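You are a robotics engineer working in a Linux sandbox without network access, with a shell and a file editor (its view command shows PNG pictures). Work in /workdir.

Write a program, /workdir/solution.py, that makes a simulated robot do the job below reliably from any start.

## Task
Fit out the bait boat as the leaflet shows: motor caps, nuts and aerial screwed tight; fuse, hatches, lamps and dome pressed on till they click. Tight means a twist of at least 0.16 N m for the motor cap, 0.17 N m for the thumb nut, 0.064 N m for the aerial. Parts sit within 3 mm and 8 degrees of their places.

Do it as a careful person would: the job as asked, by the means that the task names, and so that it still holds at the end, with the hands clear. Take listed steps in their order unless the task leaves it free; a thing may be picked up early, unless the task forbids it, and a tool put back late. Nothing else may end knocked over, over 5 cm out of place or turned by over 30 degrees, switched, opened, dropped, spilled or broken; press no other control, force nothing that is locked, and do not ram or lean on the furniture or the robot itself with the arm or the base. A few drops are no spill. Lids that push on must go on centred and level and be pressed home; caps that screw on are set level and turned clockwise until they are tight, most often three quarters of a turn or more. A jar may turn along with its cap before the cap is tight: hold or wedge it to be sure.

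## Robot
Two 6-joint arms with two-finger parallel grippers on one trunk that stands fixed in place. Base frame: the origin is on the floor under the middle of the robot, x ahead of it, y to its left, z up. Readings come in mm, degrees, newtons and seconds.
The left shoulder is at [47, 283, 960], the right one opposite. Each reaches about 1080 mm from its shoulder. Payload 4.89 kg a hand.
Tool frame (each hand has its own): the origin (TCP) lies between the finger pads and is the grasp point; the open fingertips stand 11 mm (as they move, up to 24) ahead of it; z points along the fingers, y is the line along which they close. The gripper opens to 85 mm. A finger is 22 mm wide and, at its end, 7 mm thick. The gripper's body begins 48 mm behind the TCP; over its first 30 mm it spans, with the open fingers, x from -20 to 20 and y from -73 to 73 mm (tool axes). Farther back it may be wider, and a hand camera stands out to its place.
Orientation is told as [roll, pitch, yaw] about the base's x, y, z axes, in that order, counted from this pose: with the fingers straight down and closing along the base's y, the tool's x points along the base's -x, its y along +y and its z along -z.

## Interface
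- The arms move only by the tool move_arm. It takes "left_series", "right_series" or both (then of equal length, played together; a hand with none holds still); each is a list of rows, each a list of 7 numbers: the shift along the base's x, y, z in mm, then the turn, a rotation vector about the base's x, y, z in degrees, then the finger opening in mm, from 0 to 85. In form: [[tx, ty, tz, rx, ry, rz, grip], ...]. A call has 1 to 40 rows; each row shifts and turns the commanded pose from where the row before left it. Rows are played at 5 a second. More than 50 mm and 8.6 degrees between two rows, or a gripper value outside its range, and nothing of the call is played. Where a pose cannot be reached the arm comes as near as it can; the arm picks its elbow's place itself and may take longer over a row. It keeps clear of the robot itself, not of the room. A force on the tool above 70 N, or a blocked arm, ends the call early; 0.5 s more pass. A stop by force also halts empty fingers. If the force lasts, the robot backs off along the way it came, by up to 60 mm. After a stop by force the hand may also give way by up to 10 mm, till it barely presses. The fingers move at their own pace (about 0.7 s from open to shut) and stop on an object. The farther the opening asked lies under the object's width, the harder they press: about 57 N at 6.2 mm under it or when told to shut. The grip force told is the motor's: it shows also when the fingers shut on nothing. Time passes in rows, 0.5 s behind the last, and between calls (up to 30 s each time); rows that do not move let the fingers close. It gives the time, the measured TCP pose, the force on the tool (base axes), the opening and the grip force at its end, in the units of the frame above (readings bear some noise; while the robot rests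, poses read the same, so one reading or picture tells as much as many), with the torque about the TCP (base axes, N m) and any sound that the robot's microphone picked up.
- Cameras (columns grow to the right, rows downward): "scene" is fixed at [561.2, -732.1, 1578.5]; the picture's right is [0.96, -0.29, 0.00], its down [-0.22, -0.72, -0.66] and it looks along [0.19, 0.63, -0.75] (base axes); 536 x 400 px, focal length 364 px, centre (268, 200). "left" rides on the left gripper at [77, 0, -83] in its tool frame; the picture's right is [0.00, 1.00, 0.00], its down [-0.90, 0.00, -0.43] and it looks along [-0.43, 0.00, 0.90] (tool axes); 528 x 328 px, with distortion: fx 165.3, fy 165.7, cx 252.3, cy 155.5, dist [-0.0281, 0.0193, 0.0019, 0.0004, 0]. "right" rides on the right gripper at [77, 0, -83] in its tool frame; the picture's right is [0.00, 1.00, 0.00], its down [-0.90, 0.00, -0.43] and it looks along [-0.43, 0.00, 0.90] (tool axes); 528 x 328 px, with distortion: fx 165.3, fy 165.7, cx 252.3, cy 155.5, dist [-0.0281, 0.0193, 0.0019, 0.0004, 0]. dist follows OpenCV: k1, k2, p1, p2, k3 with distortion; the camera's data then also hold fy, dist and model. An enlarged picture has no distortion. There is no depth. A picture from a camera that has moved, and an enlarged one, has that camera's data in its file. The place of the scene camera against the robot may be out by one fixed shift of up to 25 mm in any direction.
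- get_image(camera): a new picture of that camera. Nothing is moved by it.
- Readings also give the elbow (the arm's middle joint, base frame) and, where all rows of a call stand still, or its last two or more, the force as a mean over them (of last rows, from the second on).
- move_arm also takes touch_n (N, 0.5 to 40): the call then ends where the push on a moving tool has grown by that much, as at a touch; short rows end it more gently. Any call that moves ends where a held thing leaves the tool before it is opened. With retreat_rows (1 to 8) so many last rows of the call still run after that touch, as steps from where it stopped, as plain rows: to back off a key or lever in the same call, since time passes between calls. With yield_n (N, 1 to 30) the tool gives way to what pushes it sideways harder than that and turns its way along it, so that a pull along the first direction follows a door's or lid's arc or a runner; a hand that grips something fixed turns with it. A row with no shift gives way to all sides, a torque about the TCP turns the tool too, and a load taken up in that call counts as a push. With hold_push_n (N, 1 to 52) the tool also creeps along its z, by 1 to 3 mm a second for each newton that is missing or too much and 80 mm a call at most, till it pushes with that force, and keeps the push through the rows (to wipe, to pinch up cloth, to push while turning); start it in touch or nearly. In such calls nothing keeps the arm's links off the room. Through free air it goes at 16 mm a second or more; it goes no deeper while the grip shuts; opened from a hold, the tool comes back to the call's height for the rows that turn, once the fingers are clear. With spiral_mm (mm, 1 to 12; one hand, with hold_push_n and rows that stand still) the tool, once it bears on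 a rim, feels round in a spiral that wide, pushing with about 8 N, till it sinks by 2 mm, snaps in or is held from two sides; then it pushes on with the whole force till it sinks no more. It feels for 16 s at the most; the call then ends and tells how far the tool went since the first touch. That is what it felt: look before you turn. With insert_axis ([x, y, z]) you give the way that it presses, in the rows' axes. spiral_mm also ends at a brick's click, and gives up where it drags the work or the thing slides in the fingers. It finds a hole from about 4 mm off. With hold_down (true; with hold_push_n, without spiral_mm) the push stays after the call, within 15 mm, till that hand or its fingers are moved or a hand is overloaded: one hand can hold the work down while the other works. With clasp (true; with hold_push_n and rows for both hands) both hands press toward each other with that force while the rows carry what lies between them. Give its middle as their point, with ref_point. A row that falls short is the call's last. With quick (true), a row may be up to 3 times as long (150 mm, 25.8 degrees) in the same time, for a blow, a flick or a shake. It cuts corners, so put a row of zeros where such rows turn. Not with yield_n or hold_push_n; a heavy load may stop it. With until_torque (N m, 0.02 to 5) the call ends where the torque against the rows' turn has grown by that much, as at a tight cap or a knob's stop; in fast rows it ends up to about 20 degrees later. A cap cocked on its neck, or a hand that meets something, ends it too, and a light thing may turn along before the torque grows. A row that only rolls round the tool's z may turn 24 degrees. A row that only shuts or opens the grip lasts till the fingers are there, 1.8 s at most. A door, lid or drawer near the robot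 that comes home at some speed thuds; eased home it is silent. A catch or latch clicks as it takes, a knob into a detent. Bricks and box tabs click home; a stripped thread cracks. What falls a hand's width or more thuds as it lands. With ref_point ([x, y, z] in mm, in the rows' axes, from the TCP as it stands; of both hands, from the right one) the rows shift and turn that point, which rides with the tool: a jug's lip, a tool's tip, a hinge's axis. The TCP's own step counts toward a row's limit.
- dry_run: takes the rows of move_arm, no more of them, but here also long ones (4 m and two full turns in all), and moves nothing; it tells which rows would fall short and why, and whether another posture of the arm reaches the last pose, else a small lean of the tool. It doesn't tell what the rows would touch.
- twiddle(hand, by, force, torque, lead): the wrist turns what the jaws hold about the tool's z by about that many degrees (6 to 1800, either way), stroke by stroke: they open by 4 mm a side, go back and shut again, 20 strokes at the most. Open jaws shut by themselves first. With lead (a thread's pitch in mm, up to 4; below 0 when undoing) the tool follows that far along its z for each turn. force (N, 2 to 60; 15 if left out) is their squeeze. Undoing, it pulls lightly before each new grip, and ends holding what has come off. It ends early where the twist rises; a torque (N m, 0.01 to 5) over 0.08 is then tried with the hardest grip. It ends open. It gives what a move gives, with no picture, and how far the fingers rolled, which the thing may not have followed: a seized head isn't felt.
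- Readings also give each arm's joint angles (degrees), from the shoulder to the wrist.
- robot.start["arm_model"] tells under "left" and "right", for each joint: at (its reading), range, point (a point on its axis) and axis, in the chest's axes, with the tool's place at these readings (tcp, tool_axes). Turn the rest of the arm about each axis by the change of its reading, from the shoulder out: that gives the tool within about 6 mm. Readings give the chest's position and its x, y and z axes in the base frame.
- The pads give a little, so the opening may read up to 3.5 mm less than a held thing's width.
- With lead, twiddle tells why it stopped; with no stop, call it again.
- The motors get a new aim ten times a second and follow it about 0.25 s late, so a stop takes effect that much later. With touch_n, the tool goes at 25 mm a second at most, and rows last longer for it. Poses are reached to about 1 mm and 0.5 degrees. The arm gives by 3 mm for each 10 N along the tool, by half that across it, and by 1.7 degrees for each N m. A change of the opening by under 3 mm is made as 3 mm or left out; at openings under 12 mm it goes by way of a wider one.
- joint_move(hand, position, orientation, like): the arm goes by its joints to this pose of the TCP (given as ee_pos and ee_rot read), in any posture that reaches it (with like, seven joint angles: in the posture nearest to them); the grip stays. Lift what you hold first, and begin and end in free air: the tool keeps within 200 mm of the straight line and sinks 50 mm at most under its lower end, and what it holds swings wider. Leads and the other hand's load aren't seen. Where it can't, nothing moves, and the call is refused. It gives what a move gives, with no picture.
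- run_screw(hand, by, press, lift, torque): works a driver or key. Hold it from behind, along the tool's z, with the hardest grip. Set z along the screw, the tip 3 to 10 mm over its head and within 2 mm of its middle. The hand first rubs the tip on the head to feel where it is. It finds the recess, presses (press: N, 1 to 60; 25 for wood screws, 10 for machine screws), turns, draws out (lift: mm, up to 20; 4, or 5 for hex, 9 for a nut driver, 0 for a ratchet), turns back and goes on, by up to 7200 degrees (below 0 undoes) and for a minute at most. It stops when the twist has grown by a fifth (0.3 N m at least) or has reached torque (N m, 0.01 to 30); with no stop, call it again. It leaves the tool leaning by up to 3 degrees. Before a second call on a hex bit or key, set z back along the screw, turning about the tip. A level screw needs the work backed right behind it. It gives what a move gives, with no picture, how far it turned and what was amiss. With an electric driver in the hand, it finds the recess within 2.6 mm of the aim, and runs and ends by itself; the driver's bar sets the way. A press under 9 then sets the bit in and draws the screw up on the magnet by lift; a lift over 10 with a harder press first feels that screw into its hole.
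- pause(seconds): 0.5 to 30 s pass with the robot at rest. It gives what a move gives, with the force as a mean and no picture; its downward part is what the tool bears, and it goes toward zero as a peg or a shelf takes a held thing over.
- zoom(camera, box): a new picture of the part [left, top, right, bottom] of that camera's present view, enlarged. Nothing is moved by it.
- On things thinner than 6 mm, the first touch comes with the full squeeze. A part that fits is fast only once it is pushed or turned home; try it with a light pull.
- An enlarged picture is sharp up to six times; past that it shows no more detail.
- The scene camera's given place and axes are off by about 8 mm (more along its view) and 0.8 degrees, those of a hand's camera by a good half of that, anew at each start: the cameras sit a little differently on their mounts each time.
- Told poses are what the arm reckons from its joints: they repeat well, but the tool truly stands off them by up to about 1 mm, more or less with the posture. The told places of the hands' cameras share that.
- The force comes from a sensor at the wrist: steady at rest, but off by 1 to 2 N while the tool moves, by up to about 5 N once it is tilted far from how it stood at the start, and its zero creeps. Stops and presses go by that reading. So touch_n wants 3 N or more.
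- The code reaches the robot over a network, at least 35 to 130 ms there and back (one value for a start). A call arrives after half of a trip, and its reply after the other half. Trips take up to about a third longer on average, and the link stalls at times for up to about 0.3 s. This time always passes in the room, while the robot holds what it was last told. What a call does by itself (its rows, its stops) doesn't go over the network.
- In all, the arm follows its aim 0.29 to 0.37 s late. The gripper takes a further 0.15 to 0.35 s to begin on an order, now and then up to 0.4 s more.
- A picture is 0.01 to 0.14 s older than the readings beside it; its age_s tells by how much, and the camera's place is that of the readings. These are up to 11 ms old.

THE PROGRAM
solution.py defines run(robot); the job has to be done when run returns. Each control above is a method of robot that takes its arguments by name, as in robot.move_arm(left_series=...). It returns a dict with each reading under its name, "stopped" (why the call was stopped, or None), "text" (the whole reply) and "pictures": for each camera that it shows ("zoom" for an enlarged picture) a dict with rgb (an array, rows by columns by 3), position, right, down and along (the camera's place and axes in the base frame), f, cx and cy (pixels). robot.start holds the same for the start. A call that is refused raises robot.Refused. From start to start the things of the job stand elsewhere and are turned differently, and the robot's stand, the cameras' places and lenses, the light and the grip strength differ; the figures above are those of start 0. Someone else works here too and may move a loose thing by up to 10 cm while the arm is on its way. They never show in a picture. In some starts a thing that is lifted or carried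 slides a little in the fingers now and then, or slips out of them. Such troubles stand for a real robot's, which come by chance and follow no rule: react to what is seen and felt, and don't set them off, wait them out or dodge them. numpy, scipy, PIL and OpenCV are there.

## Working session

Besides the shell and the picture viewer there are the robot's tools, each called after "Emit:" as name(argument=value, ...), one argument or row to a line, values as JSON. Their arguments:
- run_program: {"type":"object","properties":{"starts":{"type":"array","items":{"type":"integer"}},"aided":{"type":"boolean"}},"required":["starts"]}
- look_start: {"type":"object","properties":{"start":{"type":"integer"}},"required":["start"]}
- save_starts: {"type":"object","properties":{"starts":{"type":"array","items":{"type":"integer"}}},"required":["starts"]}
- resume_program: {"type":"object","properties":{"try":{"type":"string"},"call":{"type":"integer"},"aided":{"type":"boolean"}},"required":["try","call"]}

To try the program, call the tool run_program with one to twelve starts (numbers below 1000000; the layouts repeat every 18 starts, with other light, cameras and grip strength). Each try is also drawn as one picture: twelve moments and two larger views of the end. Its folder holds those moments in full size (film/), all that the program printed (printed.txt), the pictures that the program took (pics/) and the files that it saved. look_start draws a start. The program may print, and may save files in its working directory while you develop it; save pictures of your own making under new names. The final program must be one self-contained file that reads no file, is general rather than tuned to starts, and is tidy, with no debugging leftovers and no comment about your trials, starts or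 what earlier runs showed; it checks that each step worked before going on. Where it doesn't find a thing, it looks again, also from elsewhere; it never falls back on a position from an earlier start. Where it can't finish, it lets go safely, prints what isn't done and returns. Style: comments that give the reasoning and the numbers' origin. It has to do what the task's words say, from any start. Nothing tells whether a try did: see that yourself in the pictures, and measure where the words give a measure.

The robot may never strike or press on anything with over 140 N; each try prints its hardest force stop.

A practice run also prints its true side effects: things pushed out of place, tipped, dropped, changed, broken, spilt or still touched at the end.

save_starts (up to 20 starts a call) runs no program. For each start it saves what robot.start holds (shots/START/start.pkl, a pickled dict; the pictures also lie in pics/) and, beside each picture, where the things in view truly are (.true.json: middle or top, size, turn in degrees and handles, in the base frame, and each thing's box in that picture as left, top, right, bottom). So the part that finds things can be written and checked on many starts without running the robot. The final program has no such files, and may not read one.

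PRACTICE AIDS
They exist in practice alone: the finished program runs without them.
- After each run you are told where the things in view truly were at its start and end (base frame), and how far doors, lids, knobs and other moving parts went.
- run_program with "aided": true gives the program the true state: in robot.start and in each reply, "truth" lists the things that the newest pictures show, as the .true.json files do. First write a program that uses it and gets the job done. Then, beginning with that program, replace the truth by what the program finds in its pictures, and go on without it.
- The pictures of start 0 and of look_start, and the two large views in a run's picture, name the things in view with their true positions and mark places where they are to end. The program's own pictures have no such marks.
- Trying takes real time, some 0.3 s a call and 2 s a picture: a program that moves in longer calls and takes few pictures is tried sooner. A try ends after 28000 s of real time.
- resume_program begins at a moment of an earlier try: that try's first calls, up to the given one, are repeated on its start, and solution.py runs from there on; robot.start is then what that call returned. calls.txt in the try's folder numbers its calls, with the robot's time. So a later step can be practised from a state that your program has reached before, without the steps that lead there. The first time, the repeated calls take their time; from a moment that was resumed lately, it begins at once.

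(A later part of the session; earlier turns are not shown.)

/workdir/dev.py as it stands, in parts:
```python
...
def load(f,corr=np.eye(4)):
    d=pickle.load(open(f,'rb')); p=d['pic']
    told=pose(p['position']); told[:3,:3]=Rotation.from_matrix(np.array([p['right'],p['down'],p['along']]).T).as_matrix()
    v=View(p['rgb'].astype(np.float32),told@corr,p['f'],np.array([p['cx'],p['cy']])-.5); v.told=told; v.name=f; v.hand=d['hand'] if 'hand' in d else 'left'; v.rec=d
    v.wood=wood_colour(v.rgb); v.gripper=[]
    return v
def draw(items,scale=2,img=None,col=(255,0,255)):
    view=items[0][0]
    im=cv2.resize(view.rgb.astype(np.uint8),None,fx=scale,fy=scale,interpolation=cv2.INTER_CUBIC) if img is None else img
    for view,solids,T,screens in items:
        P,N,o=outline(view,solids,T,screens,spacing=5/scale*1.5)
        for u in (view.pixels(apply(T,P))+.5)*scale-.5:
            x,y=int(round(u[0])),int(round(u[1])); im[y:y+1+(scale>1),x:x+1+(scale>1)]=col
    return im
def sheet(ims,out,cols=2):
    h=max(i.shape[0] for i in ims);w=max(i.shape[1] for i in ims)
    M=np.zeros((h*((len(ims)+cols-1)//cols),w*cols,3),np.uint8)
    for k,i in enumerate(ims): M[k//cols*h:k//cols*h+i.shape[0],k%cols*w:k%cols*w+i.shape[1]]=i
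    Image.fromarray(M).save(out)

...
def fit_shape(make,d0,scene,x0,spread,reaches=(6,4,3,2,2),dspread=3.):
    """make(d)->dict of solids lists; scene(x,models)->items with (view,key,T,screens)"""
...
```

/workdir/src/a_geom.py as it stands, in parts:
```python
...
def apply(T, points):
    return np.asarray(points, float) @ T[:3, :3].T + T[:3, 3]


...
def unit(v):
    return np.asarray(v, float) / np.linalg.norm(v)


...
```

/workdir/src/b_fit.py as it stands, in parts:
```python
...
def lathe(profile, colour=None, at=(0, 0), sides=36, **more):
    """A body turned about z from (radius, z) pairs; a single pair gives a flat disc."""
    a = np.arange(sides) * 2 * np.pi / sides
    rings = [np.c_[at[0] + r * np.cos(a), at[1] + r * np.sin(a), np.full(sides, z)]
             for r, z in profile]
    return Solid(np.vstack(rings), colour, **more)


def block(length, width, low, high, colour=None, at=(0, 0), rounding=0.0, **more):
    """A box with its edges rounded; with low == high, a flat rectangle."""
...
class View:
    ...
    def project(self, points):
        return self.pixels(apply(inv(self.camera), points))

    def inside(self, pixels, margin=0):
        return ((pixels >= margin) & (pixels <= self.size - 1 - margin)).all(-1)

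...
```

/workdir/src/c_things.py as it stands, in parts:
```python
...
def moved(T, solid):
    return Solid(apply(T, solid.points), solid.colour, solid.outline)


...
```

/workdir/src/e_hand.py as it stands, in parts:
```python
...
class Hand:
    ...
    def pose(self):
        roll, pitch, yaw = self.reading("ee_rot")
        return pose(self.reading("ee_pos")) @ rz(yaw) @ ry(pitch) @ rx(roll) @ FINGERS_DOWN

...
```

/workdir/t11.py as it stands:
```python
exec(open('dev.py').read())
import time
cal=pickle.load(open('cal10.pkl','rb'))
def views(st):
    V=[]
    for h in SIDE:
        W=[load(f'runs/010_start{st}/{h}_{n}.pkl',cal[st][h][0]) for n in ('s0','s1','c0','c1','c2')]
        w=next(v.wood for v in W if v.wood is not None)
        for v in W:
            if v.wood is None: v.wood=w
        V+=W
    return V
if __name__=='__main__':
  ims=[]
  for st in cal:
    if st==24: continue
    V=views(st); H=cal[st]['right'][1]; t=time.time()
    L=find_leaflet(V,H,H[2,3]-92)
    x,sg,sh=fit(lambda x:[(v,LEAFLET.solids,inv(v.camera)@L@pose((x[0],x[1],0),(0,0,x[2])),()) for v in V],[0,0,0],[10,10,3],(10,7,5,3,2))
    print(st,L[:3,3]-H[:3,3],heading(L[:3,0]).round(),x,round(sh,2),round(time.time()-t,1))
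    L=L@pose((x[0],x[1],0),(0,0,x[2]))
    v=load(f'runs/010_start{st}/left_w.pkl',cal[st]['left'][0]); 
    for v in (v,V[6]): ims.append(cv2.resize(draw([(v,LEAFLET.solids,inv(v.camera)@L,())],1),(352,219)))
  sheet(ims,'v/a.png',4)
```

View /workdir/v/a.png

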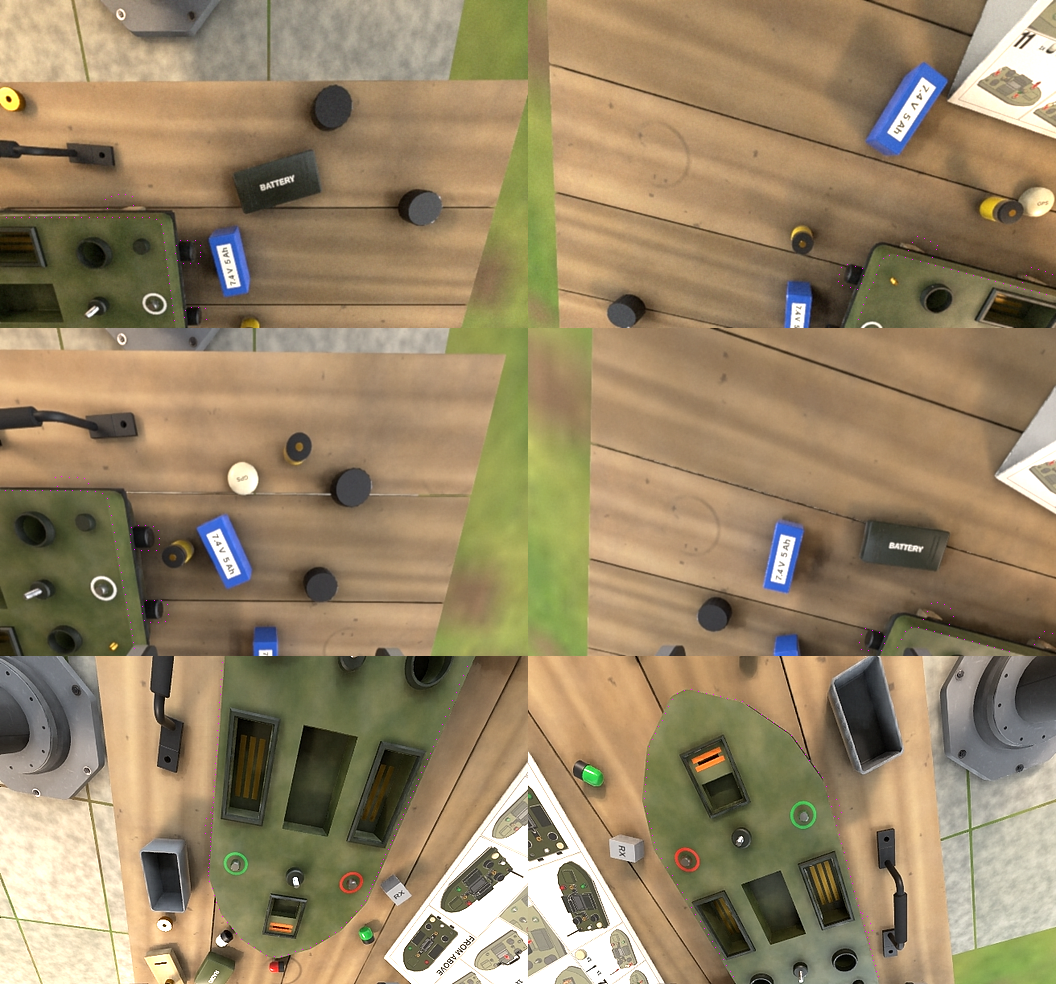

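```bash
cd /workdir && cat > t14.py <<'E'
__name__='x'
exec(open('t11.py').read())
found=pickle.load(open('found10.pkl','rb'))
L=[];D=[]
for st in (20,21,23,25,27,28,31):
    V=views(st); H=cal[st]['left'][1]
    L+=[(v,H) for v in V[:5]]
    T=dict(found[st])['dome']; D.append(([v for v in V if v.inside(v.project(T[:3,3]),20)],T,H))
def mk(d): return {'t':[moved(pose((-185,y,d['z']),(0,-90,0)),lathe([(d['r'],0),(d['r'],d['l'])])) for y in (-d['y'],d['y'])]}
scene=lambda x,M:[(v,'t',inv(v.camera)@H,[([block(400,216,-30,0,at=(5,0))],inv(v.camera)@H)]) for v,H in L]
d,_=fit_shape(mk,dict(z=-50,r=14,l=25,y=48),scene,[0],[1],reaches=(10,8,6,4,3,2),dspread=10)
def mk2(d): return {'d':[lathe([(d['r'],0),(d['r'],d['h']),(15,d['h15']),(8,d['h8'])])]}
scene2=lambda x,M:[(v,'d',inv(v.camera)@T@pose((x[2*i],x[2*i+1],0)),[(HULL.solids[:1],inv(v.camera)@H)]) for i,(V,T,H) in enumerate(D) for v in V]
d2,x=fit_shape(mk2,dict(r=18.9,h=12,h15=18,h8=20),scene2,np.zeros(14),[2]*14,dspread=4)
ims=[]
def crop(v,items,p,r=45):
    im=draw(items,4); u=(v.project(p)*4).astype(int); im=np.pad(im,((400,400),(400,400),(0,0))); return im[u[1]+400-4*r:u[1]+400+4*r,u[0]+400-4*r:u[0]+400+4*r]
cr=[block(20,236,-92,-60,at=(x,0)) for x in (-110,80)]
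for k in (0,1,6,16):
    v,H=L[k]; v.rgb=np.clip(v.rgb*1.5,0,255); ims.append(crop(v,[(v,mk(d)['t']+HULL.solids[:2]+cr,inv(v.camera)@H,())],apply(H,(-170,70*(1 if k%5 else -1),-40))))
it=scene2(x,None); it.sort(key=lambda i:abs(unit(inv(i[2])[:3,3])[2]))
for v,_,T,_ in it[:4]: ims.append(crop(v,[(v,mk2(d2)['d'],T,())],(v.camera@T)[:3,3]))
sheet(ims,'v/a.png',4)
E
python t14.py
```

```text
share 0.94496316 med 0.2818045715471039
z=-58.04(0.82), r=13.35(0.26), l=21.25(0.42), y=49.96(0.27)
share 0.9627808 med 0.3070286409344386
r=18.71(0.17), h=13.05(0.85), h15=18.83(0.83), h8=20.00(4.00)
```

View /workdir/v/a.png

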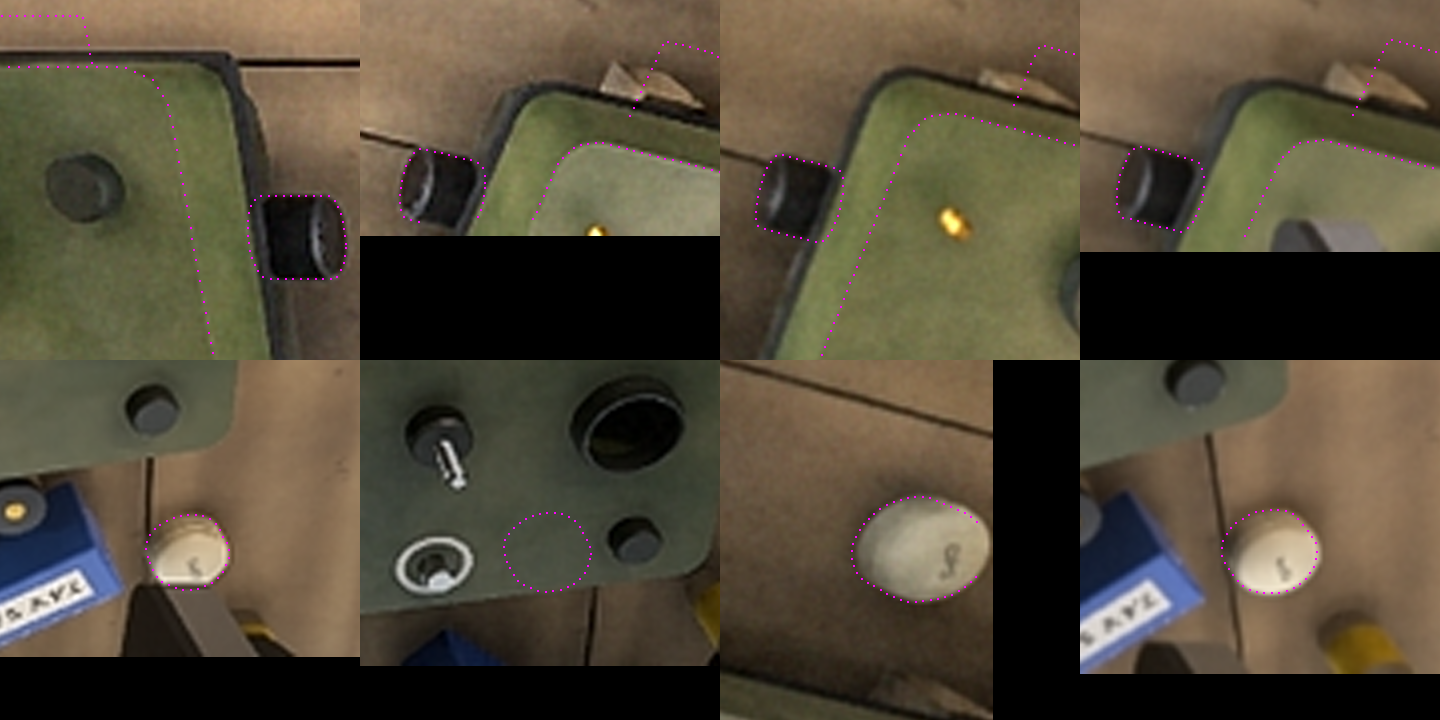

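```bash
cd /workdir && grep -h ">>" runs/00[6-9]*/log.txt | sed 's/[0-9.]\+/N/g' | sort | uniq -c | sort -rn | cut -c1-330 | head -30; grep -h -i -A3 "twiddle" runs/00[89]*/log.txt | cut -c1-260 | head -30; grep -h -A2 "^push" runs/00[89]*/log.txt | cut -c1-220 | head -20
```

```text
     35     >> stops so far: N, the hardest at N N
      7     >> strokes: N
      7     >> fingers rolled: N
      6     >> stopped in row N (right hand): the force on the tool changed by as much as was asked; the commanded pose now lies on the row's line, as far along as the tool got
      6     >> stopped in row N (left hand): the force on the tool changed by as much as was asked; the commanded pose now lies on the row's line, as far along as the tool got
      3     >> stopped: the jaws are shut, and hold nothing
      2     >> stopped in row N (right hand): the force on the tool passed its limit at N N (the readings are from after the stop); the commanded pose is now the measured one
      1     >> stopped: the twist at the wrist rose to the torque asked for
      1     >> stopped: the grip shut on nothing
      1     >> stopped in row N (right hand): the held thing left the tool; the commanded pose is now the measured one
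      1     >> right hand out of reach, approached as far as the arm can: row N (row N: the arm would meet the robot's body; short by N mm and N degrees)
      1     >> heard: snap
twiddle {'by': 720, 'force': 20, 'torque': 0.22, 'lead': 3} left [648.7, 84.4, 880.6] [-0.1, 0.3, -0.3] F [0.0, -0.5, 0.0] T [0.06, 0.03, 0.02] w 0.0 51.4 | the jaws are shut, and hold nothing 35.1
    >> fingers rolled: 0.0
    >> strokes: 0
    >> stopped: the jaws are shut, and hold nothing
twiddle {'by': 720, 'force': 20, 'torque': 0.22, 'lead': 3} left [648.7, 84.4, 880.6] [-0.1, 0.3, -0.3] F [0.1, -0.4, -0.1] T [0.05, 0.03, 0.02] w 0.0 51.2 | the jaws are shut, and hold nothing 37.4
    >> fingers rolled: 0.0
    >> strokes: 0
    >> stopped: the jaws are shut, and hold nothing
--
twiddle {'by': 720, 'force': 20, 'torque': 0.22, 'lead': 1.5} left [714.0, 76.8, 887.6] [0.2, -0.8, 0.8] F [0.0, 0.5, -1.0] T [-0.07, -0.01, -0.01] w 37.2 0.0 | None 86.1
    >> fingers rolled: 720.0
    >> strokes: 6
twiddle {'by': 720, 'force': 20, 'torque': 0.22, 'lead': 1.5} left [713.8, 77.5, 889.9] [1.1, 0.5, -113.6] F [0.2, 0.7, -0.6] T [-0.12, 0.02, -0.01] w 0.0 57.9 | the grip shut on nothing 149.4
    >> fingers rolled: 433.0
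    >> strokes: 6
    >> stopped: the grip shut on nothing
twiddle {'by': 720, 'force': 20, 'torque': 0.22, 'lead': 1.5} left [713.7, 77.6, 890.4] [1.0, 0.5, -113.6] F [-0.2, 1.0, -0.5] T [-0.14, -0.02, 0.0] w 0.0 58.5 | the jaws are shut, and hold nothing 151.6
    >> fingers rolled: 0.0
    >> strokes: 0
    >> stopped: the jaws are shut, and hold nothing
--
twiddle {'by': 720, 'force': 20, 'torque': 0.09, 'lead': 1} left [790.8, 143.6, 952.7] [0.2, -0.2, -0.4] F [0.0, -0.2, 0.2] T [0.02, 0.01, 0.02] w 13.6 0.2 | None 116.7
    >> stops so far: 2, the hardest at 70 N
    >> fingers rolled: 720.0
    >> strokes: 6
twiddle {'by': 720, 'force': 20, 'torque': 0.09, 'lead': 1} left [790.7, 143.3, 951.7] [0.2, -0.2, -95.7] F [-0.1, -0.4, 0.4] T [0.05, -0.02, -0.01] w 13.6 0.0 | the twist at the wrist rose to the torque asked for 155.2
    >> stops so far: 2, the hardest at 70 N
    >> fingers rolled: 466.0
    >> strokes: 5
push 15 {} left [642.1, -25.9, 861.3] [-0.1, 0.1, -90.2] F [-1.4, 2.1, 15.8] T [0.09, 0.35, 0.02] w 54.0 62.4 | None 80.6
push 25 {} left [642.0, -25.6, 860.4] [-0.1, 0.1, -90.1] F [-2.6, 3.5, 24.3] T [0.27, 0.41, 0.01] w 54.0 62.0 | None 83.4
    >> heard: snap
push 35 {} left [642.1, -25.6, 860.3] [0.0, 0.1, -90.1] F [-4.9, 5.3, 35.8] T [0.27, 0.45, 0.02] w 54.0 62.9 | None 86.2
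push 48 {} left [642.0, -25.7, 860.0] [0.4, 0.0, -90.0] F [-8.9, 7.7, 47.5] T [0.3, 0.38, 0.09] w 54.0 62.9 | None 89.0
grip left [642.0, -25.7, 860.1] [0.4, 0.0, -90.0] F [-0.1, -0.3, -0.5] T [0.04, -0.01, 0.0] w 65.6 0.0 | None 91.2
 [642.  -25.7 940. ] left [641.1, -26.4, 916.2] [0.1, 0.0, -90.0] F [0.4, -0.4, -0.4] T [0.05, 0.07, -0.02] w 65.6 0.1 | None 92.4
--
push 15 {'insert_axis': [0, 0, -1]} right [714.3, -194.2, 851.0] [-0.3, 45.5, 89.7] F [-3.0, -9.6, 14.0] T [-0.43, 0.29, -0.11] w 0.0 43.8 | None 19.8
push 25 {'insert_axis': [0, 0, -1]} right [714.4, -187.6, 837.3] [-0.8, 44.9, 89.3] F [-1.5, 8.5, 19.9] T [-0.6, 0.17, -0.15] w 0.0 44.6 | None 22.5
push 35 {'insert_axis': [0, 0, -1]} right [714.4, -188.0, 835.2] [-1.4, 44.9, 89.4] F [-5.9, 0.8, 35.9] T [-0.32, 0.25, -0.07] w 0.0 51.2 | None 25.3
grip right [715.5, -187.5, 840.2] [-1.7, 44.8, 89.5] F [-1.1, -2.1, 8.0] T [-0.2, -0.02, -0.11] w 38.0 0.0 | None 28.6
 [ 715.5 -187.5  940. ] right [713.8, -191.5, 919.2] [-0.2, 44.7, 89.9] F [1.3, -1.7, -1.7] T [0.0, 0.16, -0.13] w 39.2 0.0 | None 30.8
--
push 15 {} right [714.9, -191.6, 855.9] [-0.1, 0.0, 89.9] F [-4.3, -5.9, 16.5] T [0.2, 0.67, 0.03] w 56.0 59.9 | None 67.3
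push 25 {} right [714.9, -193.4, 853.7] [-0.2, -0.4, 89.9] F [-7.7, -11.2, 24.3] T [0.26, -0.19, 0.2] w 56.0 60.2 | None 70.0
push 35 {} right [715.2, -193.6, 853.2] [-0.2, -0.2, 89.9] F [-5.2, -12.2, 33.2] T [0.05, 0.4, 0.24] w 56.0 59.9 | None 72.7
push 48 {} right [715.3, -193.5, 853.1] [-0.3, 0.1, 89.9] F [-9.1, -12.8, 45.9] T [-0.07, 0.38, 0.22] w 56.0 60.4 | None 75.5
grip right [715.5, -193.2, 853.3] [-0.3, 0.6, 90.1] F [1.3, -0.5, -0.8] T [0.03, 0.18, 0.02] w 68.8 0.1 | None 78.0
 [ 715.5 -193.2  940. ] right [714.7, -191.1, 917.6] [0.2, 0.0, 89.7] F [1.1, -0.1, -0.5] T [-0.01, 0.15, 0.03] w 68.8 0.0 | None 79.1
```

```bash
cd /workdir && grep -n -B7 -A5 "^push 48" runs/008_start19/log.txt | cut -c1-200 | head -40; grep -n -A1 "^grip" runs/008_start19/log.txt | cut -c1-170 | head -30; cat runs/008_start19/calls.txt | sed -n 40,52p | cut -c1-200
```

```text
35-over seat [ 714.4 -190.7  940. ] right [713.5, -191.1, 939.4] [0.1, -0.2, 90.2] F [1.4, -0.7, 0.7] T [0.1, 0.2, 0.01] w 56.0 59.1 | None 60.8
36- [ 714.4 -190.7  889.8] right [714.3, -190.6, 890.2] [-0.3, 0.2, 90.2] F [0.8, 0.0, 0.1] T [0.0, 0.11, 0.03] w 56.0 59.5 | None 61.9
37-touch [ 714.4 -190.7  853.8] right [714.9, -191.5, 864.7] [-0.1, 0.6, 89.6] F [1.4, 0.7, 0.6] T [-0.1, 0.14, 0.02] w 56.0 59.7 | stopped in row 8 (right hand): the force on the tool changed by as m
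38-    >> stopped in row 8 (right hand): the force on the tool changed by as much as was asked; the commanded pose now lies on the row's line, as far along as the tool got
39-push 15 {} right [714.9, -191.6, 855.9] [-0.1, 0.0, 89.9] F [-4.3, -5.9, 16.5] T [0.2, 0.67, 0.03] w 56.0 59.9 | None 67.3
40-push 25 {} right [714.9, -193.4, 853.7] [-0.2, -0.4, 89.9] F [-7.7, -11.2, 24.3] T [0.26, -0.19, 0.2] w 56.0 60.2 | None 70.0
41-push 35 {} right [715.2, -193.6, 853.2] [-0.2, -0.2, 89.9] F [-5.2, -12.2, 33.2] T [0.05, 0.4, 0.24] w 56.0 59.9 | None 72.7
42:push 48 {} right [715.3, -193.5, 853.1] [-0.3, 0.1, 89.9] F [-9.1, -12.8, 45.9] T [-0.07, 0.38, 0.22] w 56.0 60.4 | None 75.5
43-grip right [715.5, -193.2, 853.3] [-0.3, 0.6, 90.1] F [1.3, -0.5, -0.8] T [0.03, 0.18, 0.02] w 68.8 0.1 | None 78.0
44- [ 715.5 -193.2  940. ] right [714.7, -191.1, 917.6] [0.2, 0.0, 89.7] F [1.1, -0.1, -0.5] T [-0.01, 0.15, 0.03] w 68.8 0.0 | None 79.1
45-over hopper [ 530.3 -231.2  940. ] right [530.2, -231.0, 939.3] [-0.2, 0.2, 90.2] F [1.3, -0.4, 0.4] T [0.06, 0.2, 0.01] w 68.8 0.1 | None 80.9
46- [ 530.3 -231.2  818.6] right [530.6, -230.8, 819.1] [0.3, 0.0, 90.7] F [1.3, -0.2, 0.6] T [0.01, 0.18, 0.04] w 68.8 0.0 | None 82.2
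47- [ 530.3 -231.2  803.6] right [530.0, -230.8, 804.2] [0.0, -0.4, 90.2] F [1.0, 1.1, 0.0] T [-0.18, 0.15, 0.02] w 68.8 0.2 | None 83.3
7:grip right [476.7, -339.5, 772.0] [0.2, -44.8, -8.3] F [0.4, -0.5, 0.3] T [0.01, 0.06, 0.04] w 0.0 44.1 | stopped in row 1 (right hand): the held thing left the tool; t
8-    >> stopped in row 1 (right hand): the held thing left the tool; the commanded pose is now the measured one
--
17:grip right [715.5, -187.5, 840.2] [-1.7, 44.8, 89.5] F [-1.1, -2.1, 8.0] T [-0.2, -0.02, -0.11] w 38.0 0.0 | None 28.6
18- [ 715.5 -187.5  940. ] right [713.8, -191.5, 919.2] [-0.2, 44.7, 89.9] F [1.3, -1.7, -1.7] T [0.0, 0.16, -0.13] w 39.2 0.0 | None 30.8
--
22:grip right [728.6, -510.1, 784.8] [-0.1, -0.1, -38.0] F [1.6, 0.4, 0.7] T [-0.07, 0.22, 0.0] w 34.0 60.1 | None 38.9
23-lift [ 728.5 -509.8  940. ] right [728.7, -509.8, 939.5] [0.0, 0.1, -38.5] F [0.7, 0.0, -0.1] T [-0.02, 0.11, 0.03] w 34.0 61.1 | None 40.5
--
28:grip right [714.9, -177.8, 881.8] [-0.1, 0.2, 89.8] F [0.9, -0.2, 0.8] T [0.03, 0.12, 0.04] w 42.4 0.0 | None 48.8
29- [ 714.9 -177.8  940. ] right [714.8, -178.0, 939.8] [-0.1, 0.2, 89.8] F [0.8, -0.1, 0.3] T [-0.01, 0.09, 0.0] w 42.4 0.0 | None 50.0
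--
33:grip right [719.1, -409.1, 768.5] [0.0, 0.2, 90.3] F [0.5, 0.4, 0.7] T [-0.03, 0.07, 0.03] w 56.0 59.8 | None 57.0
34-lift [ 718.8 -409.3  940. ] right [718.7, -408.6, 940.2] [-0.2, -0.1, 90.3] F [1.7, 0.0, 0.0] T [-0.03, 0.23, 0.0] w 56.0 60.1 | None 58.8
--
43:grip right [715.5, -193.2, 853.3] [-0.3, 0.6, 90.1] F [1.3, -0.5, -0.8] T [0.03, 0.18, 0.02] w 68.8 0.1 | None 78.0
44- [ 715.5 -193.2  940. ] right [714.7, -191.1, 917.6] [0.2, 0.0, 89.7] F [1.1, -0.1, -0.5] T [-0.01, 0.15, 0.03] w 68.8 0.0 | None 79.1
--
48:grip right [530.0, -230.8, 804.4] [-0.1, -0.4, 90.2] F [1.2, 0.6, -0.1] T [-0.08, 0.16, 0.02] w 51.6 60.1 | None 85.5
49-lift [ 530.3 -231.2  940. ] right [530.1, -231.7, 939.4] [0.0, 0.3, 90.7] F [0.9, -0.5, -0.9] T [0.05, 0.15, 0.01] w 51.6 60.7 | None 86.9
--
54:grip right [714.5, -25.6, 896.8] [-0.3, 0.0, 90.2] F [1.3, -0.8, -0.3] T [0.13, 0.18, 0.03] w 64.4 0.0 | None 93.2
55- [714.5 -25.6 946.8] right [714.2, -25.7, 946.4] [-0.3, 0.0, 90.2] F [1.0, -0.6, -0.8] T [0.08, 0.14, 0.01] w 64.4 0.0 | None 94.3
40 64.5 s move_arm
41 67.3 s move_arm
42 70.0 s move_arm
43 72.7 s move_arm
44 75.5 s move_arm
45 78.0 s move_arm
46 79.1 s move_arm
47 79.2 s zoom
48 80.9 s move_arm
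49 82.2 s move_arm
50 83.3 s move_arm
51 85.5 s move_arm
52 86.9 s move_arm
```

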